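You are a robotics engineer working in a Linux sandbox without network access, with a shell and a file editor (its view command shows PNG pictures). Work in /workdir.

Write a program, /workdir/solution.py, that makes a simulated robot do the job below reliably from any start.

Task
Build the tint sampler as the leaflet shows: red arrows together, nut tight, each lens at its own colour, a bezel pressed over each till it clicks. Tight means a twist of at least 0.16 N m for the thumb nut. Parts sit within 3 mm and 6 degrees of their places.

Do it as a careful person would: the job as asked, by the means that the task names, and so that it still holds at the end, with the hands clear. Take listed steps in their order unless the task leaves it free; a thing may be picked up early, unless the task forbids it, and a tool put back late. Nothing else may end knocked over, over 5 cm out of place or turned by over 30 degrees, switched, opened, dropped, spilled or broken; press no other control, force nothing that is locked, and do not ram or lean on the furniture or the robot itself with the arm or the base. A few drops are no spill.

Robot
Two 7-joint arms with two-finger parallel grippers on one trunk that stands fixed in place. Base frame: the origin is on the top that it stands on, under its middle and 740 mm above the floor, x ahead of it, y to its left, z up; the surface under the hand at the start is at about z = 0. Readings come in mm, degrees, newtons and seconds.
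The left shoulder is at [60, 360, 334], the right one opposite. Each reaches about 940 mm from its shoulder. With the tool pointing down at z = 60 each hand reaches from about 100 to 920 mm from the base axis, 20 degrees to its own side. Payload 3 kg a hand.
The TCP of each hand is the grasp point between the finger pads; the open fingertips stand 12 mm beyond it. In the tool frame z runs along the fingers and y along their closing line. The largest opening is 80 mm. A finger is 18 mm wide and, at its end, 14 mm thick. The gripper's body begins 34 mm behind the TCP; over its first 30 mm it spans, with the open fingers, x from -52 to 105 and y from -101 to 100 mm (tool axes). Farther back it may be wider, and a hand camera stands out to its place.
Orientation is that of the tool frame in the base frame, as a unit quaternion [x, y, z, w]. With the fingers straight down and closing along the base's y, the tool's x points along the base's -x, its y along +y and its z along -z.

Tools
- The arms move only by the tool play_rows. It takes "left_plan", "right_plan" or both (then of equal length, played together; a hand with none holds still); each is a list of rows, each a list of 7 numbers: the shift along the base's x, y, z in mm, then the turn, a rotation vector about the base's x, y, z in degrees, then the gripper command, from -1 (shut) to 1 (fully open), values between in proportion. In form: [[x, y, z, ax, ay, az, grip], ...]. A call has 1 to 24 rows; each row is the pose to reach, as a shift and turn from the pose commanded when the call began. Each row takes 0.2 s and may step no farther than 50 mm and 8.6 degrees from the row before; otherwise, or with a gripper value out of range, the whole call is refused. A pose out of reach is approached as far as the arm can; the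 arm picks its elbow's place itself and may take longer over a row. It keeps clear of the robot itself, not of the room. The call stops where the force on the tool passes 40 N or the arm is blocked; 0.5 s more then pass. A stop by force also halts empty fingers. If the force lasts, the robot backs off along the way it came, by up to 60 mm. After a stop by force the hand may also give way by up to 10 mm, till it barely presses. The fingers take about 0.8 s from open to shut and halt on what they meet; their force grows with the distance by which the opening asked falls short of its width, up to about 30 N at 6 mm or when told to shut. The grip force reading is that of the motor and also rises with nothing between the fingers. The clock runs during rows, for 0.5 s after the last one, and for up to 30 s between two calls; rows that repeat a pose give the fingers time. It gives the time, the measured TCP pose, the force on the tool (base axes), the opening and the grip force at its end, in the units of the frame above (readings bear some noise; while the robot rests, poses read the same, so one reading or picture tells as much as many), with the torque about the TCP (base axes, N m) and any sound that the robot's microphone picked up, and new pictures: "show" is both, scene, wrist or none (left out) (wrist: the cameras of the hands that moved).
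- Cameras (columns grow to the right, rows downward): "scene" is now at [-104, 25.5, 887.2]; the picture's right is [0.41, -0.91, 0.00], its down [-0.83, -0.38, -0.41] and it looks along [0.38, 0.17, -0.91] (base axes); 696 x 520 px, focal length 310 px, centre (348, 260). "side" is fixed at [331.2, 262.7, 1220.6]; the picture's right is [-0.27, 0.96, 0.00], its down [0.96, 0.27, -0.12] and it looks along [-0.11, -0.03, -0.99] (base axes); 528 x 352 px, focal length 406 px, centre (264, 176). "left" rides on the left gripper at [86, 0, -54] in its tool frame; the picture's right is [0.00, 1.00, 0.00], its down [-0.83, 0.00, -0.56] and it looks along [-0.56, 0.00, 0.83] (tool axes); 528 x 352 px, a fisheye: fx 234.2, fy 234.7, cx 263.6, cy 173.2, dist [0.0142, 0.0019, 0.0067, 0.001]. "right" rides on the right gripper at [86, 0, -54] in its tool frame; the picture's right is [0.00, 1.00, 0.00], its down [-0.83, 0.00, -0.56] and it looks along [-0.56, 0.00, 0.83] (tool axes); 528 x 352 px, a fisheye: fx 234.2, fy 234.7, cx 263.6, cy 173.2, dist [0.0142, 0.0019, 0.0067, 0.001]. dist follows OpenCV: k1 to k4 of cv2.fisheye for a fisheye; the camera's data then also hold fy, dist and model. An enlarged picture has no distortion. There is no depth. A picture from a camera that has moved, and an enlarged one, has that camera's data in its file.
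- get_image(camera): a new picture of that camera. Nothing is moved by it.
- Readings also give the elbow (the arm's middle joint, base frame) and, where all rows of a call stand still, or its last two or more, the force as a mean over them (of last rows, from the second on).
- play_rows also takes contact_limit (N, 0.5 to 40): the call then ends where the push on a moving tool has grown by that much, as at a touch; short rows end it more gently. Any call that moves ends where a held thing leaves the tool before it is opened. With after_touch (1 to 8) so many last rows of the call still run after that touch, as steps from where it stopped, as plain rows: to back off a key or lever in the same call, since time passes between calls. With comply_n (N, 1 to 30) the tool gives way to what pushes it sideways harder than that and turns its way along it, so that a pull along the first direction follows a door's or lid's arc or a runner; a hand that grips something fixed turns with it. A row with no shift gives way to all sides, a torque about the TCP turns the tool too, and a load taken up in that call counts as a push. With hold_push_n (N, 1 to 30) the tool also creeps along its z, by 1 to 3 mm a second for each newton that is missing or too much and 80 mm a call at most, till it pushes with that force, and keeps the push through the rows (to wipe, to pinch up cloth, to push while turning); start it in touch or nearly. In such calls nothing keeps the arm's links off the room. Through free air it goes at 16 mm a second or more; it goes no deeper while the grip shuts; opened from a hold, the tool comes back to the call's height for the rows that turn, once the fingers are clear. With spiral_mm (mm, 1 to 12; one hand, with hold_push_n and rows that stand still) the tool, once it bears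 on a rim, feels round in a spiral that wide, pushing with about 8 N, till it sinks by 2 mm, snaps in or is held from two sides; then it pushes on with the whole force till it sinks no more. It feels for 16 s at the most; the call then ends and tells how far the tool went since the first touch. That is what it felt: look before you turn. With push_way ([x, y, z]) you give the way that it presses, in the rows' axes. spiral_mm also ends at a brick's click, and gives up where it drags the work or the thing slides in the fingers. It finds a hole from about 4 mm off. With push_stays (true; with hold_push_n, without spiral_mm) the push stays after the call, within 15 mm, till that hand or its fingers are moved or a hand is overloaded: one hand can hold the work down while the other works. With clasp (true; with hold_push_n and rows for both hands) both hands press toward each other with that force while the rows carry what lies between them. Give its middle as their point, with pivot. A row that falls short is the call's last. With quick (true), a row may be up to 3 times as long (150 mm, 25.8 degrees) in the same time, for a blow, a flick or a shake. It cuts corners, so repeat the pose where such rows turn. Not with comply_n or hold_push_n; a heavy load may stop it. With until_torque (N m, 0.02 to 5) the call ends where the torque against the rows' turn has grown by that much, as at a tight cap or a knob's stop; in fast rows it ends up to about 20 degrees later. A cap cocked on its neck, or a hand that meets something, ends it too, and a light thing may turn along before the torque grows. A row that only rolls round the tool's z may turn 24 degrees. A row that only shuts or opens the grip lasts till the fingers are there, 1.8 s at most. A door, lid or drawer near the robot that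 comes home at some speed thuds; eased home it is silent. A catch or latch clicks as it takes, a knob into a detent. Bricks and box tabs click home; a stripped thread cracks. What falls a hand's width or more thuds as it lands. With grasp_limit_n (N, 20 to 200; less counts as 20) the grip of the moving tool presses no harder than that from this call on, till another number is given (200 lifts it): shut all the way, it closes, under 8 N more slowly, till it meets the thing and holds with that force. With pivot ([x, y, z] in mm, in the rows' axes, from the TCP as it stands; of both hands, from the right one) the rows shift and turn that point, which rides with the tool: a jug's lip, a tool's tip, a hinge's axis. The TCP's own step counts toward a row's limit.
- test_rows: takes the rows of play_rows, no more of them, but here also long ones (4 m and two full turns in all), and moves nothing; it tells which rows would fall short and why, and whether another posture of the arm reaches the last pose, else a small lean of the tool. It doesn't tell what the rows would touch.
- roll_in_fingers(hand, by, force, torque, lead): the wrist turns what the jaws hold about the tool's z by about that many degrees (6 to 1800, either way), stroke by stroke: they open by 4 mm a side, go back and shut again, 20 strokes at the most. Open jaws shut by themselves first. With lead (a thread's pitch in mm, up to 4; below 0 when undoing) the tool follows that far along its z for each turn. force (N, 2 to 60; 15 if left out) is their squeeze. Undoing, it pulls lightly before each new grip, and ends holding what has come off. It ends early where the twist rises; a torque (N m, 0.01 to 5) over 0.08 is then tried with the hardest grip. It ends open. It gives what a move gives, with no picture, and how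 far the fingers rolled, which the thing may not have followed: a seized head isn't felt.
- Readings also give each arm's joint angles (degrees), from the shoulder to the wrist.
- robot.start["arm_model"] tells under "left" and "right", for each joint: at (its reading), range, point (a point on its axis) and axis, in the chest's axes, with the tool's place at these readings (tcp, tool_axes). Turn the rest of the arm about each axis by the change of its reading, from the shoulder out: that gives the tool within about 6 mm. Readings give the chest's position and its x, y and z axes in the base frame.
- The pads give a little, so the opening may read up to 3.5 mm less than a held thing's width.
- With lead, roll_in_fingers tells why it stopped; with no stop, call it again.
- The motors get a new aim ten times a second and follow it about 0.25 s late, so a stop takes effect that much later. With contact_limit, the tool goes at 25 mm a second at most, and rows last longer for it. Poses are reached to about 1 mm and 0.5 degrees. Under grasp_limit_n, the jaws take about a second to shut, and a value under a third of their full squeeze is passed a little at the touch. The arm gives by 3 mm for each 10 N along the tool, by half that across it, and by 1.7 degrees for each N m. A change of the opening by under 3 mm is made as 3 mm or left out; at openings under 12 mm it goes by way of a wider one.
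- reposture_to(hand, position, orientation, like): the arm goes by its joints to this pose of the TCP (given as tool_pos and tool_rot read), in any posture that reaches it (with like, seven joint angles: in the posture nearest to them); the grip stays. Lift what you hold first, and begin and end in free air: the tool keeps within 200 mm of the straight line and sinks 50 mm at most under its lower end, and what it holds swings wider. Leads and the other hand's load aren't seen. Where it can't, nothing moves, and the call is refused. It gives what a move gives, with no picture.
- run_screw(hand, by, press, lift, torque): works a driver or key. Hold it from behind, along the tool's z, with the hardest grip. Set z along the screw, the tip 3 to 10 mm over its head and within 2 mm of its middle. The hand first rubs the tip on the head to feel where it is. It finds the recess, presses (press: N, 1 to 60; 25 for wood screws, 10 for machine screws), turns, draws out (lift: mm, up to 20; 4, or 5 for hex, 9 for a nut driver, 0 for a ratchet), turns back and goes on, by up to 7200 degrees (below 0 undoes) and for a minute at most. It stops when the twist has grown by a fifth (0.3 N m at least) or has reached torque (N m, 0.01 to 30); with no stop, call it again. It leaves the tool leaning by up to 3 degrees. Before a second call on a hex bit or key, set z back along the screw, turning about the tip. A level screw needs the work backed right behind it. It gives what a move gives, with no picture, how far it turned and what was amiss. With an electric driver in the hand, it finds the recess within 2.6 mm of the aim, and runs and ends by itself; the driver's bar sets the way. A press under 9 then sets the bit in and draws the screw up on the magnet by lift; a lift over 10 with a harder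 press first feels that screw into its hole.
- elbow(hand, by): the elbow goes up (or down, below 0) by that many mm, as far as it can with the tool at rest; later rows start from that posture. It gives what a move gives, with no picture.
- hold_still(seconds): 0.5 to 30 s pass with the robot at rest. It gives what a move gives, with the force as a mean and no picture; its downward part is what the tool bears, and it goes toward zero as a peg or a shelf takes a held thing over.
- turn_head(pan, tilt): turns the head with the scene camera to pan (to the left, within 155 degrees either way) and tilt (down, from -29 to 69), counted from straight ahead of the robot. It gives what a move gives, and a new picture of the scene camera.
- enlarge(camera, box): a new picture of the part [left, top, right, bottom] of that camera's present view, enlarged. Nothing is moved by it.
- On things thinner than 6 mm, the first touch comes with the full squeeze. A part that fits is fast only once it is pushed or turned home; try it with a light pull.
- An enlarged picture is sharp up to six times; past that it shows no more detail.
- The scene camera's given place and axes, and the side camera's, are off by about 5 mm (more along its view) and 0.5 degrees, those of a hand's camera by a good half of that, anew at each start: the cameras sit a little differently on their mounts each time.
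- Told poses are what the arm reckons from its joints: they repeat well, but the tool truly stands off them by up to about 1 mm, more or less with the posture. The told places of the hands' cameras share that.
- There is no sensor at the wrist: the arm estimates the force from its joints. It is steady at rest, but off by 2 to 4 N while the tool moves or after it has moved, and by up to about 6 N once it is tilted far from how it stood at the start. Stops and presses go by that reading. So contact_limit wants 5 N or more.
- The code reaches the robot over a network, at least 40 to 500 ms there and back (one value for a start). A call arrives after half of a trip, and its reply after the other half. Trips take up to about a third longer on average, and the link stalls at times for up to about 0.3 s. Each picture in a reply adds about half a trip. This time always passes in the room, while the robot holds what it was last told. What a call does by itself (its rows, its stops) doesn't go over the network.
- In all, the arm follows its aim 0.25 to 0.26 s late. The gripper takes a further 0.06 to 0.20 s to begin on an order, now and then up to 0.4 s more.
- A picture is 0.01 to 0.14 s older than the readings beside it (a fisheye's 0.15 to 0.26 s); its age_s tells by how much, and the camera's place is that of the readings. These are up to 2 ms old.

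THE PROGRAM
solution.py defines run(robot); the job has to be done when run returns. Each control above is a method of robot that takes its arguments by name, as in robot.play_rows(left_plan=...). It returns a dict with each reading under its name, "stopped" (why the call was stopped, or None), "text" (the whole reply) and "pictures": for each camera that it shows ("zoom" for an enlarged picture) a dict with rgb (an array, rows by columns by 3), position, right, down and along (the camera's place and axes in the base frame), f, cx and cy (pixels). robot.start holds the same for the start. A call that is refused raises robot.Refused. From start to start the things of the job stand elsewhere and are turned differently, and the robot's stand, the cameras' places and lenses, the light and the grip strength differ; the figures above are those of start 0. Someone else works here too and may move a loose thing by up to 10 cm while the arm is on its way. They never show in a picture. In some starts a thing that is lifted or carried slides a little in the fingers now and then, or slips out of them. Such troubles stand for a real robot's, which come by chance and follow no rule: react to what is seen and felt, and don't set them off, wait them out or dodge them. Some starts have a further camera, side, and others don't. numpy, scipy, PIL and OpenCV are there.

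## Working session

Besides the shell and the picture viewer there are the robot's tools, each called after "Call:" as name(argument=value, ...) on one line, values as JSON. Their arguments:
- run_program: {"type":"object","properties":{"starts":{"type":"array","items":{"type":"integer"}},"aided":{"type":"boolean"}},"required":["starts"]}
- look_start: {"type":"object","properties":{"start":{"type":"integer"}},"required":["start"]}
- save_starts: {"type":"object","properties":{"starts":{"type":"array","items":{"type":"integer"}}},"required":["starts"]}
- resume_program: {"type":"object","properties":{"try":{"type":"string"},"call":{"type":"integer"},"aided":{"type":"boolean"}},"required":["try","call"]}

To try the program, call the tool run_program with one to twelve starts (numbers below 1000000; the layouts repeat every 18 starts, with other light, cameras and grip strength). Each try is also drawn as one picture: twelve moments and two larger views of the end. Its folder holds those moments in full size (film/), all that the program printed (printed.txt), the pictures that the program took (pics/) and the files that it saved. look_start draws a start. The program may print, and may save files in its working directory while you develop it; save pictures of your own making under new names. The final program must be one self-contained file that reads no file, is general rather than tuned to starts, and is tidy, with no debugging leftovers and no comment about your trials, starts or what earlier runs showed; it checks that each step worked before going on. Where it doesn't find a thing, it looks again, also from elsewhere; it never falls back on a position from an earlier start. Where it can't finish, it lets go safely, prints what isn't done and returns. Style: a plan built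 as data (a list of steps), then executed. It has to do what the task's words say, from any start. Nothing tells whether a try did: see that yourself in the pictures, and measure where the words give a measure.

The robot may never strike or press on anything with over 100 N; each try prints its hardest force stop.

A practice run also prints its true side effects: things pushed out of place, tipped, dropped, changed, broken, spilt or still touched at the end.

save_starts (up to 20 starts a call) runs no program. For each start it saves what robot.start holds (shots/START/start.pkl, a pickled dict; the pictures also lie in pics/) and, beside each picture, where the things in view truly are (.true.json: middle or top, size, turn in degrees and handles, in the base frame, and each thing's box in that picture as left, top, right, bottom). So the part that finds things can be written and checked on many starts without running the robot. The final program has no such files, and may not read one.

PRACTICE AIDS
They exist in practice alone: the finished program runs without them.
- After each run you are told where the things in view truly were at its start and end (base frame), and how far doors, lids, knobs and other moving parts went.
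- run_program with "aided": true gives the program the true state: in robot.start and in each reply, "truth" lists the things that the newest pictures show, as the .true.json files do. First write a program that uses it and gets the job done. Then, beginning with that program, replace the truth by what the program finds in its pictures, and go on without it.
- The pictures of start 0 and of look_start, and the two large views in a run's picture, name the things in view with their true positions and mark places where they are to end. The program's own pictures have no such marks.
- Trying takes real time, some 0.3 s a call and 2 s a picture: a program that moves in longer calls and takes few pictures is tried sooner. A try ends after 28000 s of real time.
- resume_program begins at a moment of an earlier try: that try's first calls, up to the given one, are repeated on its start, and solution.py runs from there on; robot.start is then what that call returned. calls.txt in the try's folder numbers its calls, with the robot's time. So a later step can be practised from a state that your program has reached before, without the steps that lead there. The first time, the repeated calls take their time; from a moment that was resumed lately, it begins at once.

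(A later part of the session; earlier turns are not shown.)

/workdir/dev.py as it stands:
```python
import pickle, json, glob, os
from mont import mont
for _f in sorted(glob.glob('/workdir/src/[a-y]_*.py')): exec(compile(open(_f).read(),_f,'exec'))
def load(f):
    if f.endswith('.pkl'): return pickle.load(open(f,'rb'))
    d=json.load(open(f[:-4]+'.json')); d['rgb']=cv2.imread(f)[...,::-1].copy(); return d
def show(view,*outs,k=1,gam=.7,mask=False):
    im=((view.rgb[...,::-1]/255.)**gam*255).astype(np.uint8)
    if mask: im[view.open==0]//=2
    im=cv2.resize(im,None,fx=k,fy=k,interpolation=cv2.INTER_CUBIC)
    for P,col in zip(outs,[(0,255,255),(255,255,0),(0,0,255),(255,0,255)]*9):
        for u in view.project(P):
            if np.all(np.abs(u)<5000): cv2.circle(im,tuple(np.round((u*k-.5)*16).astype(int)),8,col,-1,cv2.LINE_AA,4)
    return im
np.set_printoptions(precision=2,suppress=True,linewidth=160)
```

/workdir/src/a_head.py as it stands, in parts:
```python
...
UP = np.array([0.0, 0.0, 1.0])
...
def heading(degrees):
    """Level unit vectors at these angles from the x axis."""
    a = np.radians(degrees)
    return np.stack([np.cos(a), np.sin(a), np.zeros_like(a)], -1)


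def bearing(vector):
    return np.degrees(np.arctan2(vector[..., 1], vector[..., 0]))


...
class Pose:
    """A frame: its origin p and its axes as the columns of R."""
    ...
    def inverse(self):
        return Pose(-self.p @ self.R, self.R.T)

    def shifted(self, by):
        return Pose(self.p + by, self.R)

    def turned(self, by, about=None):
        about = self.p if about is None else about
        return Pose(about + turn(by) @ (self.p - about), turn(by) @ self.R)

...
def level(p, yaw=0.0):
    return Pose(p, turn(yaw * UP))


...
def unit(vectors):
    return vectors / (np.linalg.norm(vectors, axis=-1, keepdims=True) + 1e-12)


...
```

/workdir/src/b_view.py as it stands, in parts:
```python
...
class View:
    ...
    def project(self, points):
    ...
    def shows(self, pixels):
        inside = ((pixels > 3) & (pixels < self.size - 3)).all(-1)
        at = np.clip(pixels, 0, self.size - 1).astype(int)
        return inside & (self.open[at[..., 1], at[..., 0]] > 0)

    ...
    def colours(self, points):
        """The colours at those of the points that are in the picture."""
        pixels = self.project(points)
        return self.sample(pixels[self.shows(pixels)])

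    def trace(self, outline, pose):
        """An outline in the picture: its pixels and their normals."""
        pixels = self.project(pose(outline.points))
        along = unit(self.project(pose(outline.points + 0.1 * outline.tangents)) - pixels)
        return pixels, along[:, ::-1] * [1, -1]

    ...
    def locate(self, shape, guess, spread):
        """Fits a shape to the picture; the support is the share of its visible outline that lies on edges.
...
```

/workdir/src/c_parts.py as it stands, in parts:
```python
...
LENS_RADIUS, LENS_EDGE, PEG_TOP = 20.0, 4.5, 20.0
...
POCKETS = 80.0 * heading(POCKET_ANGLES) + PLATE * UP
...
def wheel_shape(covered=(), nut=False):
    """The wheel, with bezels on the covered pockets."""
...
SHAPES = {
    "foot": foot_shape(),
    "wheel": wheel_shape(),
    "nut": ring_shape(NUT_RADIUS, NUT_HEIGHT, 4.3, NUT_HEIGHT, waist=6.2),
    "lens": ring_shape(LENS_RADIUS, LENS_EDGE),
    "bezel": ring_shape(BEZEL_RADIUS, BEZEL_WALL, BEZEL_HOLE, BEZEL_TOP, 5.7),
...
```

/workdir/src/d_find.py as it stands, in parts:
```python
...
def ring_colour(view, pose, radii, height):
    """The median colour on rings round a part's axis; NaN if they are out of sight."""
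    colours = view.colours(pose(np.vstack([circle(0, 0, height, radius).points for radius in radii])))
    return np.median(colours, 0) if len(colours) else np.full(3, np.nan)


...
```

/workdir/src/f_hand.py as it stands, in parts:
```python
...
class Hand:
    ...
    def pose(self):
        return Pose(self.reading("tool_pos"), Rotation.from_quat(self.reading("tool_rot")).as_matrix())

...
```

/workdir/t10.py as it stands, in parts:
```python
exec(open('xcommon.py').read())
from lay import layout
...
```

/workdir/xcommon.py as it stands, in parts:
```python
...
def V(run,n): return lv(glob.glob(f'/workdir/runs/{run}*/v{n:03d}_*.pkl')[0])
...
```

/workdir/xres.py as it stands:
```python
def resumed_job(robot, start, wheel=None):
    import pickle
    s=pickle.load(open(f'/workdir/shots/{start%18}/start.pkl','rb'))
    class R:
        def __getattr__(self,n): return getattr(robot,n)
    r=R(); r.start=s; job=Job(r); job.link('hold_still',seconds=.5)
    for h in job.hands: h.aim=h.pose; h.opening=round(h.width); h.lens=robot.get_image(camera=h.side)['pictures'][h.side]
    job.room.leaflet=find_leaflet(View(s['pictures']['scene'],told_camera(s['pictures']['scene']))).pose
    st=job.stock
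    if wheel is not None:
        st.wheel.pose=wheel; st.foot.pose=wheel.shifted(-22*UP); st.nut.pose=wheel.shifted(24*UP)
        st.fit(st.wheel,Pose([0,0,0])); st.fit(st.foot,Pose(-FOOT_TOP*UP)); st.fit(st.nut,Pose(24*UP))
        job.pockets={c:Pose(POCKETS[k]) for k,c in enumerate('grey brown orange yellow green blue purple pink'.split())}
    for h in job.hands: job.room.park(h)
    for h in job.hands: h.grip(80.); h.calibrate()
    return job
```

View /workdir/v/a.png

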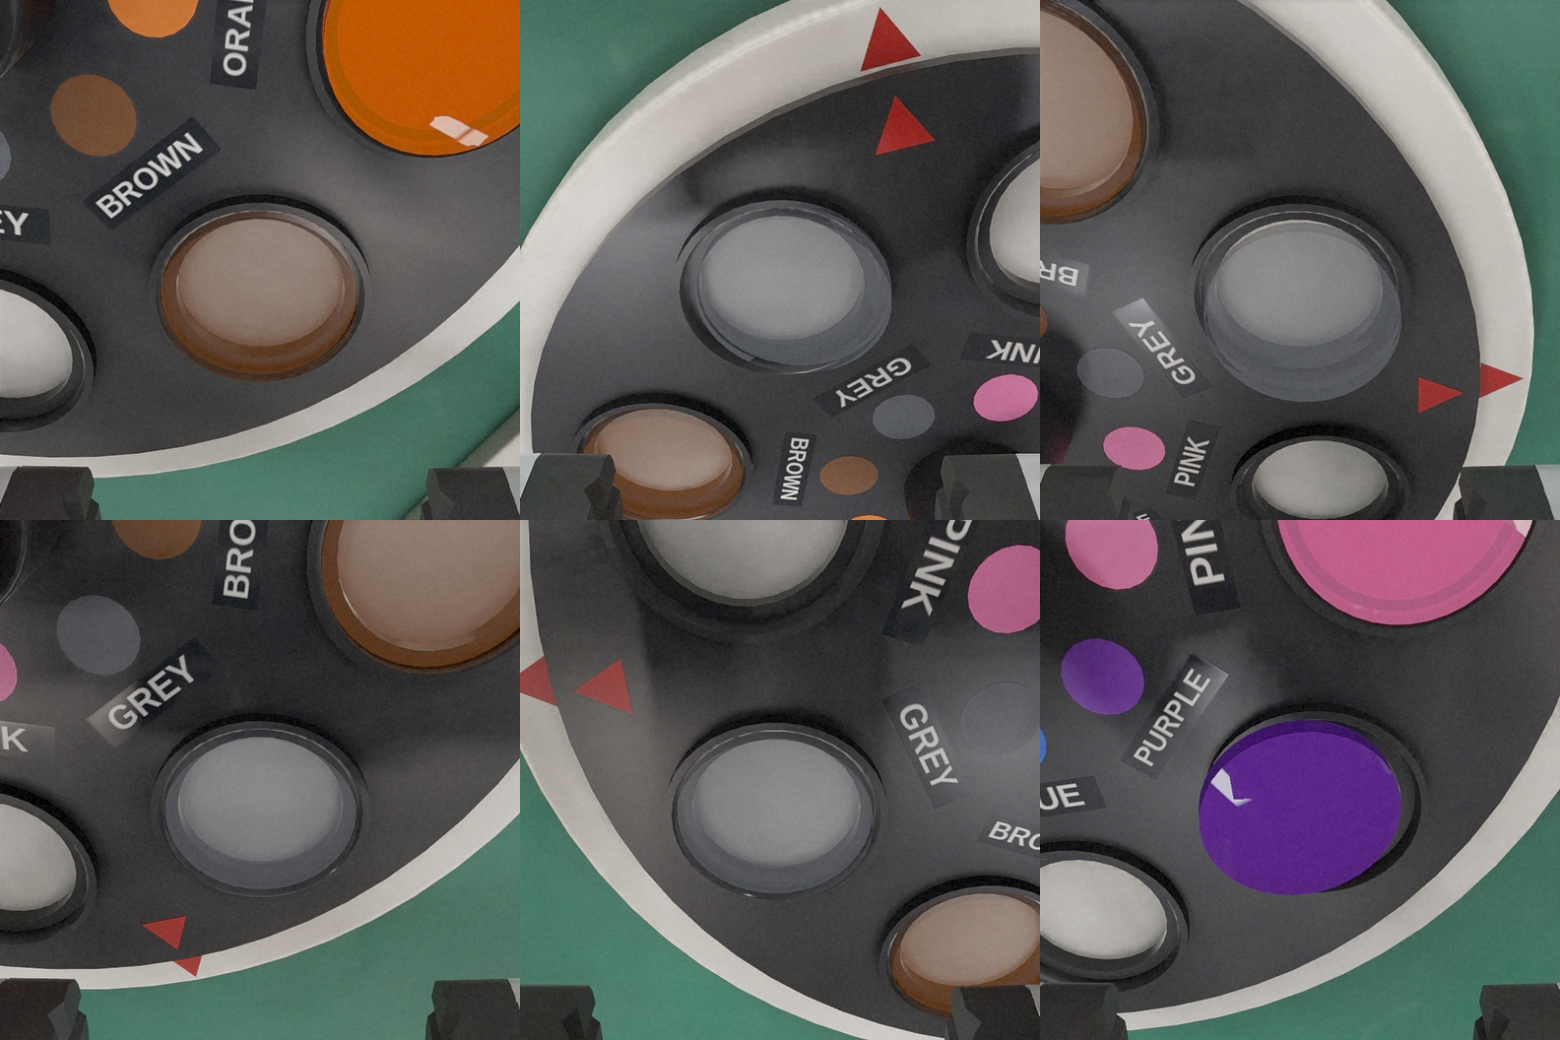

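```bash
cd /workdir && cat > t17.py <<'E'
exec(open('xcommon.py').read())
import re,time
W0=level([339.7,180.1,22.9],179.9); names='grey brown orange yellow green blue purple pink'.split()
sh=SHAPES['lens']
def test(v,pocket):
    t=time.time(); a=v.locate(sh,pocket.shifted(.4*UP),np.array([.35,.35,.4,.2,.2,.01]))
    B=[v.locate(sh,pocket.shifted(3.6*heading(d)+2.1*UP).turned(8.5*heading(d-90)),np.array([1,1,.3,2,2,.01])) for d in range(0,360,45)]
    b=max(B,key=lambda f:f.support)
    away = bearing(pocket.inverse()(v.camera.p)) + 180
    ledge = v.colours(pocket(18.8 * heading(away + np.arange(-60, 61, 5)) + LENS_EDGE * UP)); ledge=np.median(ledge,0); plate=ring_colour(v,pocket,[26,28],0)
    return '%.2f | %.2f %s t%.1f | chroma %.3f bright %.2f'%(a.support,b.support,pocket.inverse()(b.pose.p).round(1),b.pose.tilt,np.linalg.norm(unit(ledge)-unit(plate)),ledge.max()/plate.max())
done=['yellow','orange']
for l in open('runs/034_start38/trace.txt'):
    m=re.search(r'VIEW (\w+) (\d) v(\d+)\S+ \[.*?\] \[\[(.*)\]\]',l)
    if m:
        done.append(m[1]); v=V('034',int(m[3])); W=v.locate(wheel_shape((),True),W0,np.array([3,3,.8,.1,.1,1.5])); Wp=level(W.pose.p,W.pose.yaw)
        if m[1] in('brown','grey','green') or m[2]=='0': print(m[1][:4],m[3],'T' if m[4].endswith('31.0') else 's',test(v,Wp@Pose(POCKETS[names.index(m[1])])))
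        for k,n in enumerate(names):
            p=Wp@Pose(POCKETS[k])
            if n not in done and v.shows(v.project(p(sh.outline.points))).mean()>.55: print('    empty',test(v,p))
E
time python t17.py
```

```text
brow 003 s 0.83 | 0.72 [-1.9 -0.5  1.7] t6.4 | chroma 0.363 bright 0.96
brow 004 s 0.78 | 0.76 [ 0.7 -0.9  1.1] t4.7 | chroma 0.349 bright 0.77
brow 005 s 0.79 | 0.69 [2.1 3.4 2.1] t9.5 | chroma 0.378 bright 0.68
brow 006 s 0.76 | 0.72 [-0.2 -2.7  1.8] t5.8 | chroma 0.349 bright 0.99
brow 007 s 0.74 | 0.71 [1.3 1.4 1.4] t3.3 | chroma 0.424 bright 0.92
brow 008 s 0.81 | 0.75 [-0.4  1.6  1.9] t6.7 | chroma 0.347 bright 0.92
    empty 0.40 | 0.63 [-5.6  1.4  2.1] t7.4 | chroma nan bright nan
grey 011 T 0.64 | 0.87 [ 0.4 -2.8  2. ] t6.5 | chroma 0.008 bright 1.00
grey 012 T 0.69 | 0.91 [ 0.6 -3.2  2. ] t6.5 | chroma 0.022 bright 1.30
    empty 0.47 | 0.64 [2.6 5.8 2.1] t4.6 | chroma nan bright nan
grey 013 T 0.65 | 0.72 [ 0.1 -2.9  1.8] t9.3 | chroma 0.048 bright 1.36
grey 014 s 0.80 | 0.78 [-1.7 -0.1  1.8] t6.5 | chroma 0.035 bright 0.92
grey 015 s 0.90 | 0.80 [-0.6 -1.6  1.8] t7.0 | chroma 0.032 bright 0.77
grey 016 s 0.84 | 0.79 [1.7 0.9 1.9] t7.8 | chroma 0.012 bright 1.19
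pink 019 s 0.88 | 0.77 [-0.1 -0.2  1.1] t1.5 | chroma 0.370 bright 4.00
pink 020 s 0.83 | 0.84 [0.9 0.8 1.2] t3.6 | chroma 0.363 bright 3.05
    empty 0.34 | 0.64 [6.1 2.5 2.1] t4.6 | chroma nan bright nan
pink 021 s 0.85 | 0.78 [-0.7  0.7  1.6] t1.6 | chroma 0.345 bright 3.65
purp 027 T 0.45 | 0.97 [-3.   3.8  2.1] t10.9 | chroma 0.451 bright 1.97
purp 028 T 0.52 | 0.95 [-3.6  3.3  2.2] t10.7 | chroma 0.360 bright 2.64
    empty 0.47 | 0.70 [6.9 0.4 2.2] t5.3 | chroma nan bright nan
purp 029 T 0.48 | 0.98 [-3.2  3.   2.2] t10.9 | chroma 0.043 bright 0.32
    empty 0.72 | 0.85 [-0.3  0.2  1.4] t7.5 | chroma 0.006 bright 0.47
blue 035 s 0.91 | 0.90 [-0.1  0.4  1. ] t0.3 | chroma 0.650 bright 3.24
blue 036 s 0.83 | 0.71 [-1.3  1.1  1.6] t3.7 | chroma 0.691 bright 2.57
blue 037 s 0.85 | 0.82 [-1.  -0.7  1. ] t3.7 | chroma 0.690 bright 3.35
    empty 0.44 | 0.60 [ 1.8 -6.5  2.1] t3.8 | chroma 0.027 bright 0.48
gree 043 T 0.49 | 0.99 [ 3.9 -1.5  2.1] t11.4 | chroma 0.187 bright 0.24
gree 044 T 0.43 | 0.98 [ 4.  -1.9  2.2] t11.6 | chroma 0.600 bright 1.70
gree 045 T 0.49 | 0.93 [ 4.3 -1.8  2.2] t11.4 | chroma 0.536 bright 2.08
gree 046 T 0.56 | 0.98 [ 1.3 -3.4  2.1] t8.0 | chroma 0.171 bright 0.21
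gree 047 T 0.50 | 0.92 [ 1.  -3.6  2. ] t8.3 | chroma 0.531 bright 3.36
gree 048 T 0.43 | 0.92 [ 1.3 -3.8  2.1] t8.2 | chroma 0.518 bright 2.58
numpy/_core/fromnumeric.py:3860: RuntimeWarning: Mean of empty slice.
  return _methods._mean(a, axis=axis, dtype=dtype,
numpy/_core/_methods.py:136: RuntimeWarning: invalid value encountered in divide
  ret = um.true_divide(

real	0m39.883s
user	0m38.190s
sys	0m2.337s
```

```bash
cd /workdir; ls; wc -l src/*; cat src/a_head.py src/b_view.py src/c_parts.py
```

```text
__pycache__
bezels.json
build.py
dev.py
ed.py
lay.py
m1.pkl
m1.py
m10.py
m11.py
m12.py
m13.py
m2.py
m3.py
m4.py
m5.py
m6.py
m7.py
m8.py
m9.py
meas.py
mont.py
pics
runs
shots
solution.py
src
start0
t1.py
t10.py
t11.py
t12.py
t13.py
t14.py
t15.py
t16.py
t17.py
t2.py
t3.py
t4.py
t5.py
t6.py
t7.py
t8.py
t9.py
v
x1.py
x2.py
xcommon.py
xl.py
xres.py
   98 src/a_head.py
  180 src/b_view.py
  102 src/c_parts.py
  168 src/d_find.py
   98 src/e_arm.py
  188 src/f_hand.py
  187 src/g_room.py
  154 src/h_stock.py
  202 src/i_handle.py
  242 src/j_job.py
   46 src/z_debug.py
 1665 total
"""Builds the tint sampler: wheel on the foot, thumb nut tight, eight lenses, eight bezels.

Lengths are in mm and angles in degrees, in the base frame unless a name says otherwise.
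"""
from collections import namedtuple

import cv2
import numpy as np
from scipy.ndimage import distance_transform_edt, gaussian_filter1d, map_coordinates, maximum_filter
from scipy.optimize import linear_sum_assignment
from scipy.spatial.transform import Rotation

# ---------------------------------------------------------------- poses

UP = np.array([0.0, 0.0, 1.0])


def turn(vector):
    """The rotation matrix of a rotation vector."""
    return Rotation.from_rotvec(np.array(vector, float), degrees=True).as_matrix()


def turn_of(matrix):
    return Rotation.from_matrix(matrix).as_rotvec(degrees=True)


def heading(degrees):
    """Level unit vectors at these angles from the x axis."""
    a = np.radians(degrees)
    return np.stack([np.cos(a), np.sin(a), np.zeros_like(a)], -1)


def bearing(vector):
    return np.degrees(np.arctan2(vector[..., 1], vector[..., 0]))


def wrap(degrees):
    return (degrees + 180.0) % 360.0 - 180.0


def apart(a, b=(0.0, 0.0)):
    """The level distance between points."""
    return np.linalg.norm(np.asarray(a)[..., :2] - np.asarray(b)[..., :2], axis=-1)


class Pose:
    """A frame: its origin p and its axes as the columns of R."""

    def __init__(self, p, R=np.eye(3)):
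        self.p, self.R = np.array(p, float), np.array(R, float)

    def __matmul__(self, other):
        return Pose(self(other.p), self.R @ other.R)

    def __call__(self, points):
        return np.asarray(points, float) @ self.R.T + self.p

    def inverse(self):
        return Pose(-self.p @ self.R, self.R.T)

    def shifted(self, by):
        return Pose(self.p + by, self.R)

    def turned(self, by, about=None):
        about = self.p if about is None else about
        return Pose(about + turn(by) @ (self.p - about), turn(by) @ self.R)

    @property
    def yaw(self):
        return float(bearing(self.R[:, 0]))

    @property
    def tilt(self):
        return float(np.degrees(np.arccos(min(1.0, abs(self.R[2, 2])))))


def level(p, yaw=0.0):
    return Pose(p, turn(yaw * UP))


def tool_axes(yaws, lean=0.0):
    """The tool with its fingers down and its camera looking along a heading; it leans toward the camera."""
    return turn(np.multiply.outer(yaws, UP)) @ turn([0, -lean, 0]) @ np.diag([-1.0, 1.0, -1.0])


def unit(vectors):
    return vectors / (np.linalg.norm(vectors, axis=-1, keepdims=True) + 1e-12)


def dot(a, b):
    return (a * b).sum(-1, keepdims=True)


def grid(*axes):
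    """Every combination of the values, one to a row."""
    return np.stack(np.meshgrid(*axes, indexing="ij"), -1).reshape(-1, len(axes)).astype(float)


# ---------------------------------------------------------------- pictures

Outline = namedtuple("Outline", "points tangents")
Fit = namedtuple("Fit", "pose support")


def circle(x, y, z, radius, step=2.0):
    angles = np.linspace(0, 360, int(np.clip(2 * np.pi * radius / step, 24, 180)), endpoint=False)
    return Outline([x, y, z] + radius * heading(angles), heading(angles + 90))


def line(start, end, count=20):
    return Outline(np.linspace(start, end, count), np.tile(unit(np.subtract(end, start)), (count, 1)))


def joined(outlines):
    return Outline(*(np.vstack(arrays) for arrays in zip(*outlines)))


def in_sight(outline, eye, tubes):
    """The part of an outline that upright tubes (x, y, inner and outer radius, foot, top) don't hide."""
    points = outline.points
    slope = (eye - points)[:, :2] / (eye - points)[:, 2:]
    seen = np.ones(len(points), bool)
    for x, y, inner, outer, foot, top in tubes:
        start = points[:, :2] - [x, y]
        low, high = np.maximum(foot - points[:, 2], 0.3), top - points[:, 2]
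        nearest = np.clip(-(start * slope).sum(1) / ((slope ** 2).sum(1) + 1e-9), low, high)
        radii = [np.linalg.norm(start + slope * rise[:, None], axis=1) for rise in (low, high, nearest)]
        seen &= (high < low) | (np.max(radii, 0) < inner) | (np.min(radii, 0) > outer)
    return Outline(points[seen], outline.tangents[seen])


def thin_edges(rgb, blur):
    """Edges one pixel wide, as complex numbers of doubled angle whose size nears 1 on a clear edge."""
    smooth = cv2.GaussianBlur(rgb, (0, 0), blur)
    slope = (cv2.Sobel(smooth, cv2.CV_32F, 1, 0) + 1j * cv2.Sobel(smooth, cv2.CV_32F, 0, 1)) * blur / 8
    doubled = (slope ** 2).sum(2)
    gradient = 100 * np.sqrt(doubled)
    ridge = cv2.Canny(gradient.real.astype(np.int16), gradient.imag.astype(np.int16), 50, 70, L2gradient=True) > 0
    return ridge * doubled / (np.abs(doubled) + (0.04 * (smooth.mean(2) + 16)) ** 2)


def widened(edges, width):
    """Thin edges spread out to this many pixels."""
    real, imaginary = (cv2.GaussianBlur(part.astype(np.float32), (0, 0), width) for part in (edges.real, edges.imag))
    field = (real + 1j * imaginary) * width * np.sqrt(2 * np.pi)
    return field / np.maximum(1, np.abs(field))


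def told_camera(picture):
    axes = np.column_stack([picture["right"], picture["down"], picture["along"]])
    return Pose(picture["position"], Rotation.from_matrix(axes).as_matrix())


class View:
    """A picture with its camera, and a mask of the pixels that are worth looking at."""

    def __init__(self, picture, camera):
        self.rgb = np.asarray(picture["rgb"], np.float32)
        self.camera = camera
        self.focal = np.array([picture["f"], picture.get("fy", picture["f"])])
        self.centre = np.array([picture["cx"], picture["cy"]])
        self.fisheye = picture.get("dist")
        self.size = np.array(self.rgb.shape[1::-1])
        self.open = np.ones(self.rgb.shape[:2], np.uint8)
        if self.fisheye is not None:
            rows, columns = np.indices(self.open.shape)
            self.open[np.hypot(columns - self.centre[0], rows - self.centre[1]) > 1.08 * self.focal[0]] = 0

    def project(self, points):
        local = (np.asarray(points, float) - self.camera.p) @ self.camera.R
        if self.fisheye is None:
            return local[..., :2] / np.maximum(local[..., 2:], 1.0) * self.focal + self.centre
        off = np.linalg.norm(local[..., :2], axis=-1, keepdims=True) + 1e-9
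        angle = np.arctan2(off, local[..., 2:])
        bent = angle * np.polyval([*self.fisheye[::-1], 1.0], angle ** 2)
        return local[..., :2] / off * bent * self.focal + self.centre

    def scale(self, points):
        """Pixels for each mm at these points."""
        return self.focal[0] / np.linalg.norm(np.asarray(points) - self.camera.p, axis=-1)

    def hide(self, points):
        """Masks the convex body with these corners."""
        hull = cv2.convexHull(np.clip(self.project(points), -8000, 8000).astype(np.int32))
        cv2.fillConvexPoly(self.open, hull, 0)

    def shows(self, pixels):
        inside = ((pixels > 3) & (pixels < self.size - 3)).all(-1)
        at = np.clip(pixels, 0, self.size - 1).astype(int)
        return inside & (self.open[at[..., 1], at[..., 0]] > 0)

    def sample(self, pixels):
        at = [pixels[..., 1] - 0.5, pixels[..., 0] - 0.5]
        return np.stack([map_coordinates(self.rgb[..., k], at, order=1, mode="nearest") for k in range(3)], -1)

    def colours(self, points):
        """The colours at those of the points that are in the picture."""
        pixels = self.project(points)
        return self.sample(pixels[self.shows(pixels)])

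    def trace(self, outline, pose):
        """An outline in the picture: its pixels and their normals."""
        pixels = self.project(pose(outline.points))
        along = unit(self.project(pose(outline.points + 0.1 * outline.tangents)) - pixels)
        return pixels, along[:, ::-1] * [1, -1]

    def edges(self, pixels, normals, reach):
        """The clearest edge within reach (pixels) across each point: its pixel and its contrast."""
        steps = np.arange(-np.ceil(reach.max()) - 3, np.ceil(reach.max()) + 3.1, 0.5)
        across = pixels[:, None] + steps[:, None] * normals[:, None]
        along = normals[:, None, ::-1] * [1, -1]
        profiles = np.mean([self.sample(across + k * along) for k in (-2.4, -1.2, 0, 1.2, 2.4)], 0)
        slope = np.linalg.norm(gaussian_filter1d(profiles, 2.0, axis=1, order=1, mode="nearest"), axis=2)
        before, here, after = slope[:, :-2], slope[:, 1:-1], slope[:, 2:]
        off = steps[1:-1] / reach[:, None]
        merit = here * (here >= before) * (here > after) * (np.abs(off) <= 1) * (1 - 0.6 * off ** 2)
        rows, best = np.arange(len(pixels)), merit.argmax(1)
        before, here, after = before[rows, best], here[rows, best], after[rows, best]
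        shift = steps[1:-1][best] + 0.25 * (before - after) / np.minimum(before - 2 * here + after, -1e-9)
        found = merit[rows, best] > 0
        return pixels + (shift * found)[:, None] * normals, found * here / (profiles[rows, best + 1].mean(1) + 16)

    def refine(self, outline, guess, spread, change):
        """Moves a pose, from a first change of the guess, till its outline lies on the picture's edges."""
        def moved(change):
            return guess @ Pose(change[:3], turn(change[3:]))

        stiffness = np.diag(1 / np.square(spread))
        for reach in (0.8, 0.6, 0.4):
            pixels, normals = self.trace(outline, moved(change))
            width = np.maximum(reach * self.scale(moved(change)(outline.points)), 1.5)
            seen = self.shows(pixels + normals * width[:, None]) & self.shows(pixels - normals * width[:, None])
            if seen.sum() < 20:
                return Fit(guess, 0.0)
            points, normals, width = outline.points[seen], normals[seen], width[seen]
            edges, contrast = self.edges(pixels[seen], normals, width)
            trust = np.clip((contrast - 0.006) / 0.02, 0, 1)

            def misses(change):
                return ((self.project(moved(change)(points)) - edges) * normals).sum(1)

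            slopes = np.column_stack([(misses(change + 0.01 * e) - misses(change)) / 0.01 for e in np.eye(6)])
            for _ in range(4):
                miss = misses(change)
                weight = 0.25 * trust / (1 + (miss / (0.5 * width)) ** 2) ** 2
                change = change - np.linalg.solve(slopes.T @ (slopes * weight[:, None]) + stiffness,
                                                  slopes.T @ (miss * weight) + stiffness @ change)
        return Fit(moved(change), float(np.mean((trust > 0.2) & (np.abs(misses(change)) < 0.6 * width))))

    def locate(self, shape, guess, spread):
        """Fits a shape to the picture; the support is the share of its visible outline that lies on edges.

        spread holds the expected errors of the guess: three shifts and three turns in its own axes.
        """
        outline = in_sight(shape.outline, guess.inverse()(self.camera.p), shape.tubes)
        pixels, normals = self.trace(outline, guess)
        seen = np.flatnonzero(self.shows(pixels))
        if len(seen) < 20:
            return Fit(guess, 0.0)
        seen = seen[::1 + len(seen) // 200]
        facing = (normals[seen, 0] - 1j * normals[seen, 1]) ** 2
        scale = np.median(self.scale(guess(outline.points[seen])))
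        edges = thin_edges(self.rgb, np.clip(0.35 * scale, 1.0, 1.8)) * self.open
        lever = np.repeat([1.0, np.degrees(1 / shape.radius)], 3)
        random = np.random.default_rng(0)
        changes = random.normal(size=(2400, 6)) * spread
        for tolerance in (1.2, 0.6, 0.3):
            turns = guess.R @ turn(changes[:, 3:])
            pixels = self.project(outline.points[seen] @ turns.transpose(0, 2, 1) + guess(changes[:, None, :3]))
            at = np.clip(pixels, 0, self.size - 1).astype(int)
            field = widened(edges, max(0.8, tolerance * scale))
            scores = (field[at[..., 1], at[..., 0]] * facing).real.mean(1) - 0.004 * ((changes / spread) ** 2).sum(1)
            best = changes[np.argsort(-scores)[:40]]
            jitter = np.minimum(0.5 * np.asarray(spread), 0.6 * tolerance * lever)
            changes = np.repeat(best, 20, 0) + random.normal(size=(800, 6)) * jitter
        return max((self.refine(outline, guess, spread, change) for change in best[:12:4]), key=lambda fit: fit.support)


# ---------------------------------------------------------------- the parts
# Each part's frame stands in the middle of its underside; the x axis points at the red arrow.

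FOOT_RADIUS, FOOT_TOP, STUD_TOP, PITCH = 125.7, 22.0, 58.0, 1.25
WHEEL_RADIUS, PLATE, WINDOW, RIM_TOP, HUB_RADIUS, HUB_TOP = 112.8, 4.0, 17.57, 7.5, 16.5, 24.0
RIM_RADIUS = 22.9
NUT_RADIUS, NUT_HEIGHT = 14.9, 15.0
LENS_RADIUS, LENS_EDGE, PEG_TOP = 20.0, 4.5, 20.0
BEZEL_RADIUS, BEZEL_HOLE, BEZEL_WALL, BEZEL_TOP = 26.5, 17.4, 8.25, 9.0
POCKET_ANGLES = 22.5 + 45.0 * np.arange(8)
POCKETS = 80.0 * heading(POCKET_ANGLES) + PLATE * UP
DOTS = 32.0 * heading(POCKET_ANGLES) + PLATE * UP

LEAFLET_DEPTH, LEAFLET_WIDTH, LEAFLET_HEIGHT = 151.0, 422.0, 264.0

# The lenses' colours over white, in the leaflet's order.
TINTS = {"yellow": (100, 90, 1), "orange": (99, 35, 1), "brown": (68, 58, 53), "grey": (65, 65, 65),
         "pink": (101, 42, 72), "purple": (40, 13, 75), "blue": (7, 30, 92), "green": (16, 77, 30)}

SMALL = ("nut", "lens", "bezel")

# The room that each kind takes up, as posts round its axis: radius and top.
BULK = {
    "foot": [(FOOT_RADIUS, FOOT_TOP), (10.0, STUD_TOP)],
    "wheel": [(WHEEL_RADIUS, RIM_TOP), (HUB_RADIUS, HUB_TOP)],
    "nut": [(NUT_RADIUS, NUT_HEIGHT)],
    "lens": [(LENS_RADIUS, LENS_EDGE + 1.5)],
    "bezel": [(BEZEL_RADIUS, BEZEL_TOP)],
    "peg": [(34.0, 8.0), (10.0, PEG_TOP)],
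}

Shape = namedtuple("Shape", "outline tubes radius height")


def wheel_shape(covered=(), nut=False):
    """The wheel, with bezels on the covered pockets."""
    edges = [circle(*dot, 7.68) for dot in DOTS] + [circle(0, 0, z, WHEEL_RADIUS, 4.0) for z in (0.0, PLATE)]
    tubes = [(0, 0, -1, HUB_RADIUS, PLATE, HUB_TOP + NUT_HEIGHT * nut), (0, 0, 104, WHEEL_RADIUS, 0.0, PLATE)]
    for index, (x, y, _) in enumerate(POCKETS):
        if index in covered:
            tubes.append((x, y, -1, BEZEL_RADIUS, PLATE, PLATE + BEZEL_WALL))
            edges += [circle(x, y, PLATE + BEZEL_WALL, BEZEL_RADIUS), circle(x, y, PLATE + BEZEL_TOP, BEZEL_HOLE)]
        else:
            tubes += [(x, y, WINDOW, RIM_RADIUS, 0.0, PLATE), (x, y, 20.5, RIM_RADIUS, PLATE, RIM_TOP)]
            edges += [circle(x, y, z, WINDOW) for z in (0.0, PLATE)] + [circle(x, y, RIM_TOP, RIM_RADIUS, 3.0)]
    return Shape(joined(edges), tubes, WHEEL_RADIUS, PLATE)


def foot_shape():
    edges = [circle(0, 0, z, FOOT_RADIUS, 4.0) for z in (0.0, FOOT_TOP)]
    return Shape(joined(edges), [(0, 0, -1, FOOT_RADIUS, 0.0, FOOT_TOP)], FOOT_RADIUS, FOOT_TOP)


def ring_shape(radius, wall, hole=None, top=None, lip=None, waist=0.0):
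    edges = [circle(0, 0, z, radius, 1.0) for z in (waist, wall)]
    edges += [circle(0, 0, z, hole, 1.0) for z in (top, lip) if z is not None]
    return Shape(joined(edges), [(0, 0, hole or -1, radius, 0.0, wall)], radius, wall)


SHAPES = {
    "foot": foot_shape(),
    "wheel": wheel_shape(),
    "nut": ring_shape(NUT_RADIUS, NUT_HEIGHT, 4.3, NUT_HEIGHT, waist=6.2),
    "lens": ring_shape(LENS_RADIUS, LENS_EDGE),
    "bezel": ring_shape(BEZEL_RADIUS, BEZEL_WALL, BEZEL_HOLE, BEZEL_TOP, 5.7),
}


def visible(shape, pose, view):
    return in_sight(shape.outline, pose.inverse()(view.camera.p), shape.tubes)


def leaflet_border(margin):
    """Points round the sloping leaflet, this far outside its edge; its frame lies in the middle of its lower edge."""
    slope = np.array([LEAFLET_DEPTH, 0.0, LEAFLET_HEIGHT])
    low, high, side = -margin * unit(slope), slope + margin * unit(slope), np.array([0, LEAFLET_WIDTH / 2 + margin, 0])
    corners = [low - side, low + side, high + side, high - side]
    return np.vstack([np.linspace(corners[k - 1], corners[k], 12) for k in range(4)])


def envelope(pose, radius, height):
    """Points round the foot and the top of a cylinder."""
    ring = radius * heading(np.arange(0, 360, 30))
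    return pose(np.vstack([ring, ring + height * UP]))


class Thing:
    """A part of the sampler, or a peg of the lens tray. Its pose is None till it has been seen."""

    def __init__(self, kind, colour=None, pose=None):
        self.kind, self.colour, self.pose = kind, colour, pose
        self.name = f"{colour} {kind}" if colour else kind
        self.seat = None  # its pose in the wheel's frame, once it is fitted
        self.rough = False  # seen by the head's camera alone

    @property
    def posts(self):
        x, y, z = self.pose.p
        rise = BULK[self.kind][0][0] * np.sin(np.radians(self.pose.tilt))
        return [(x, y, radius, z + top + rise) for radius, top in BULK[self.kind]]
```

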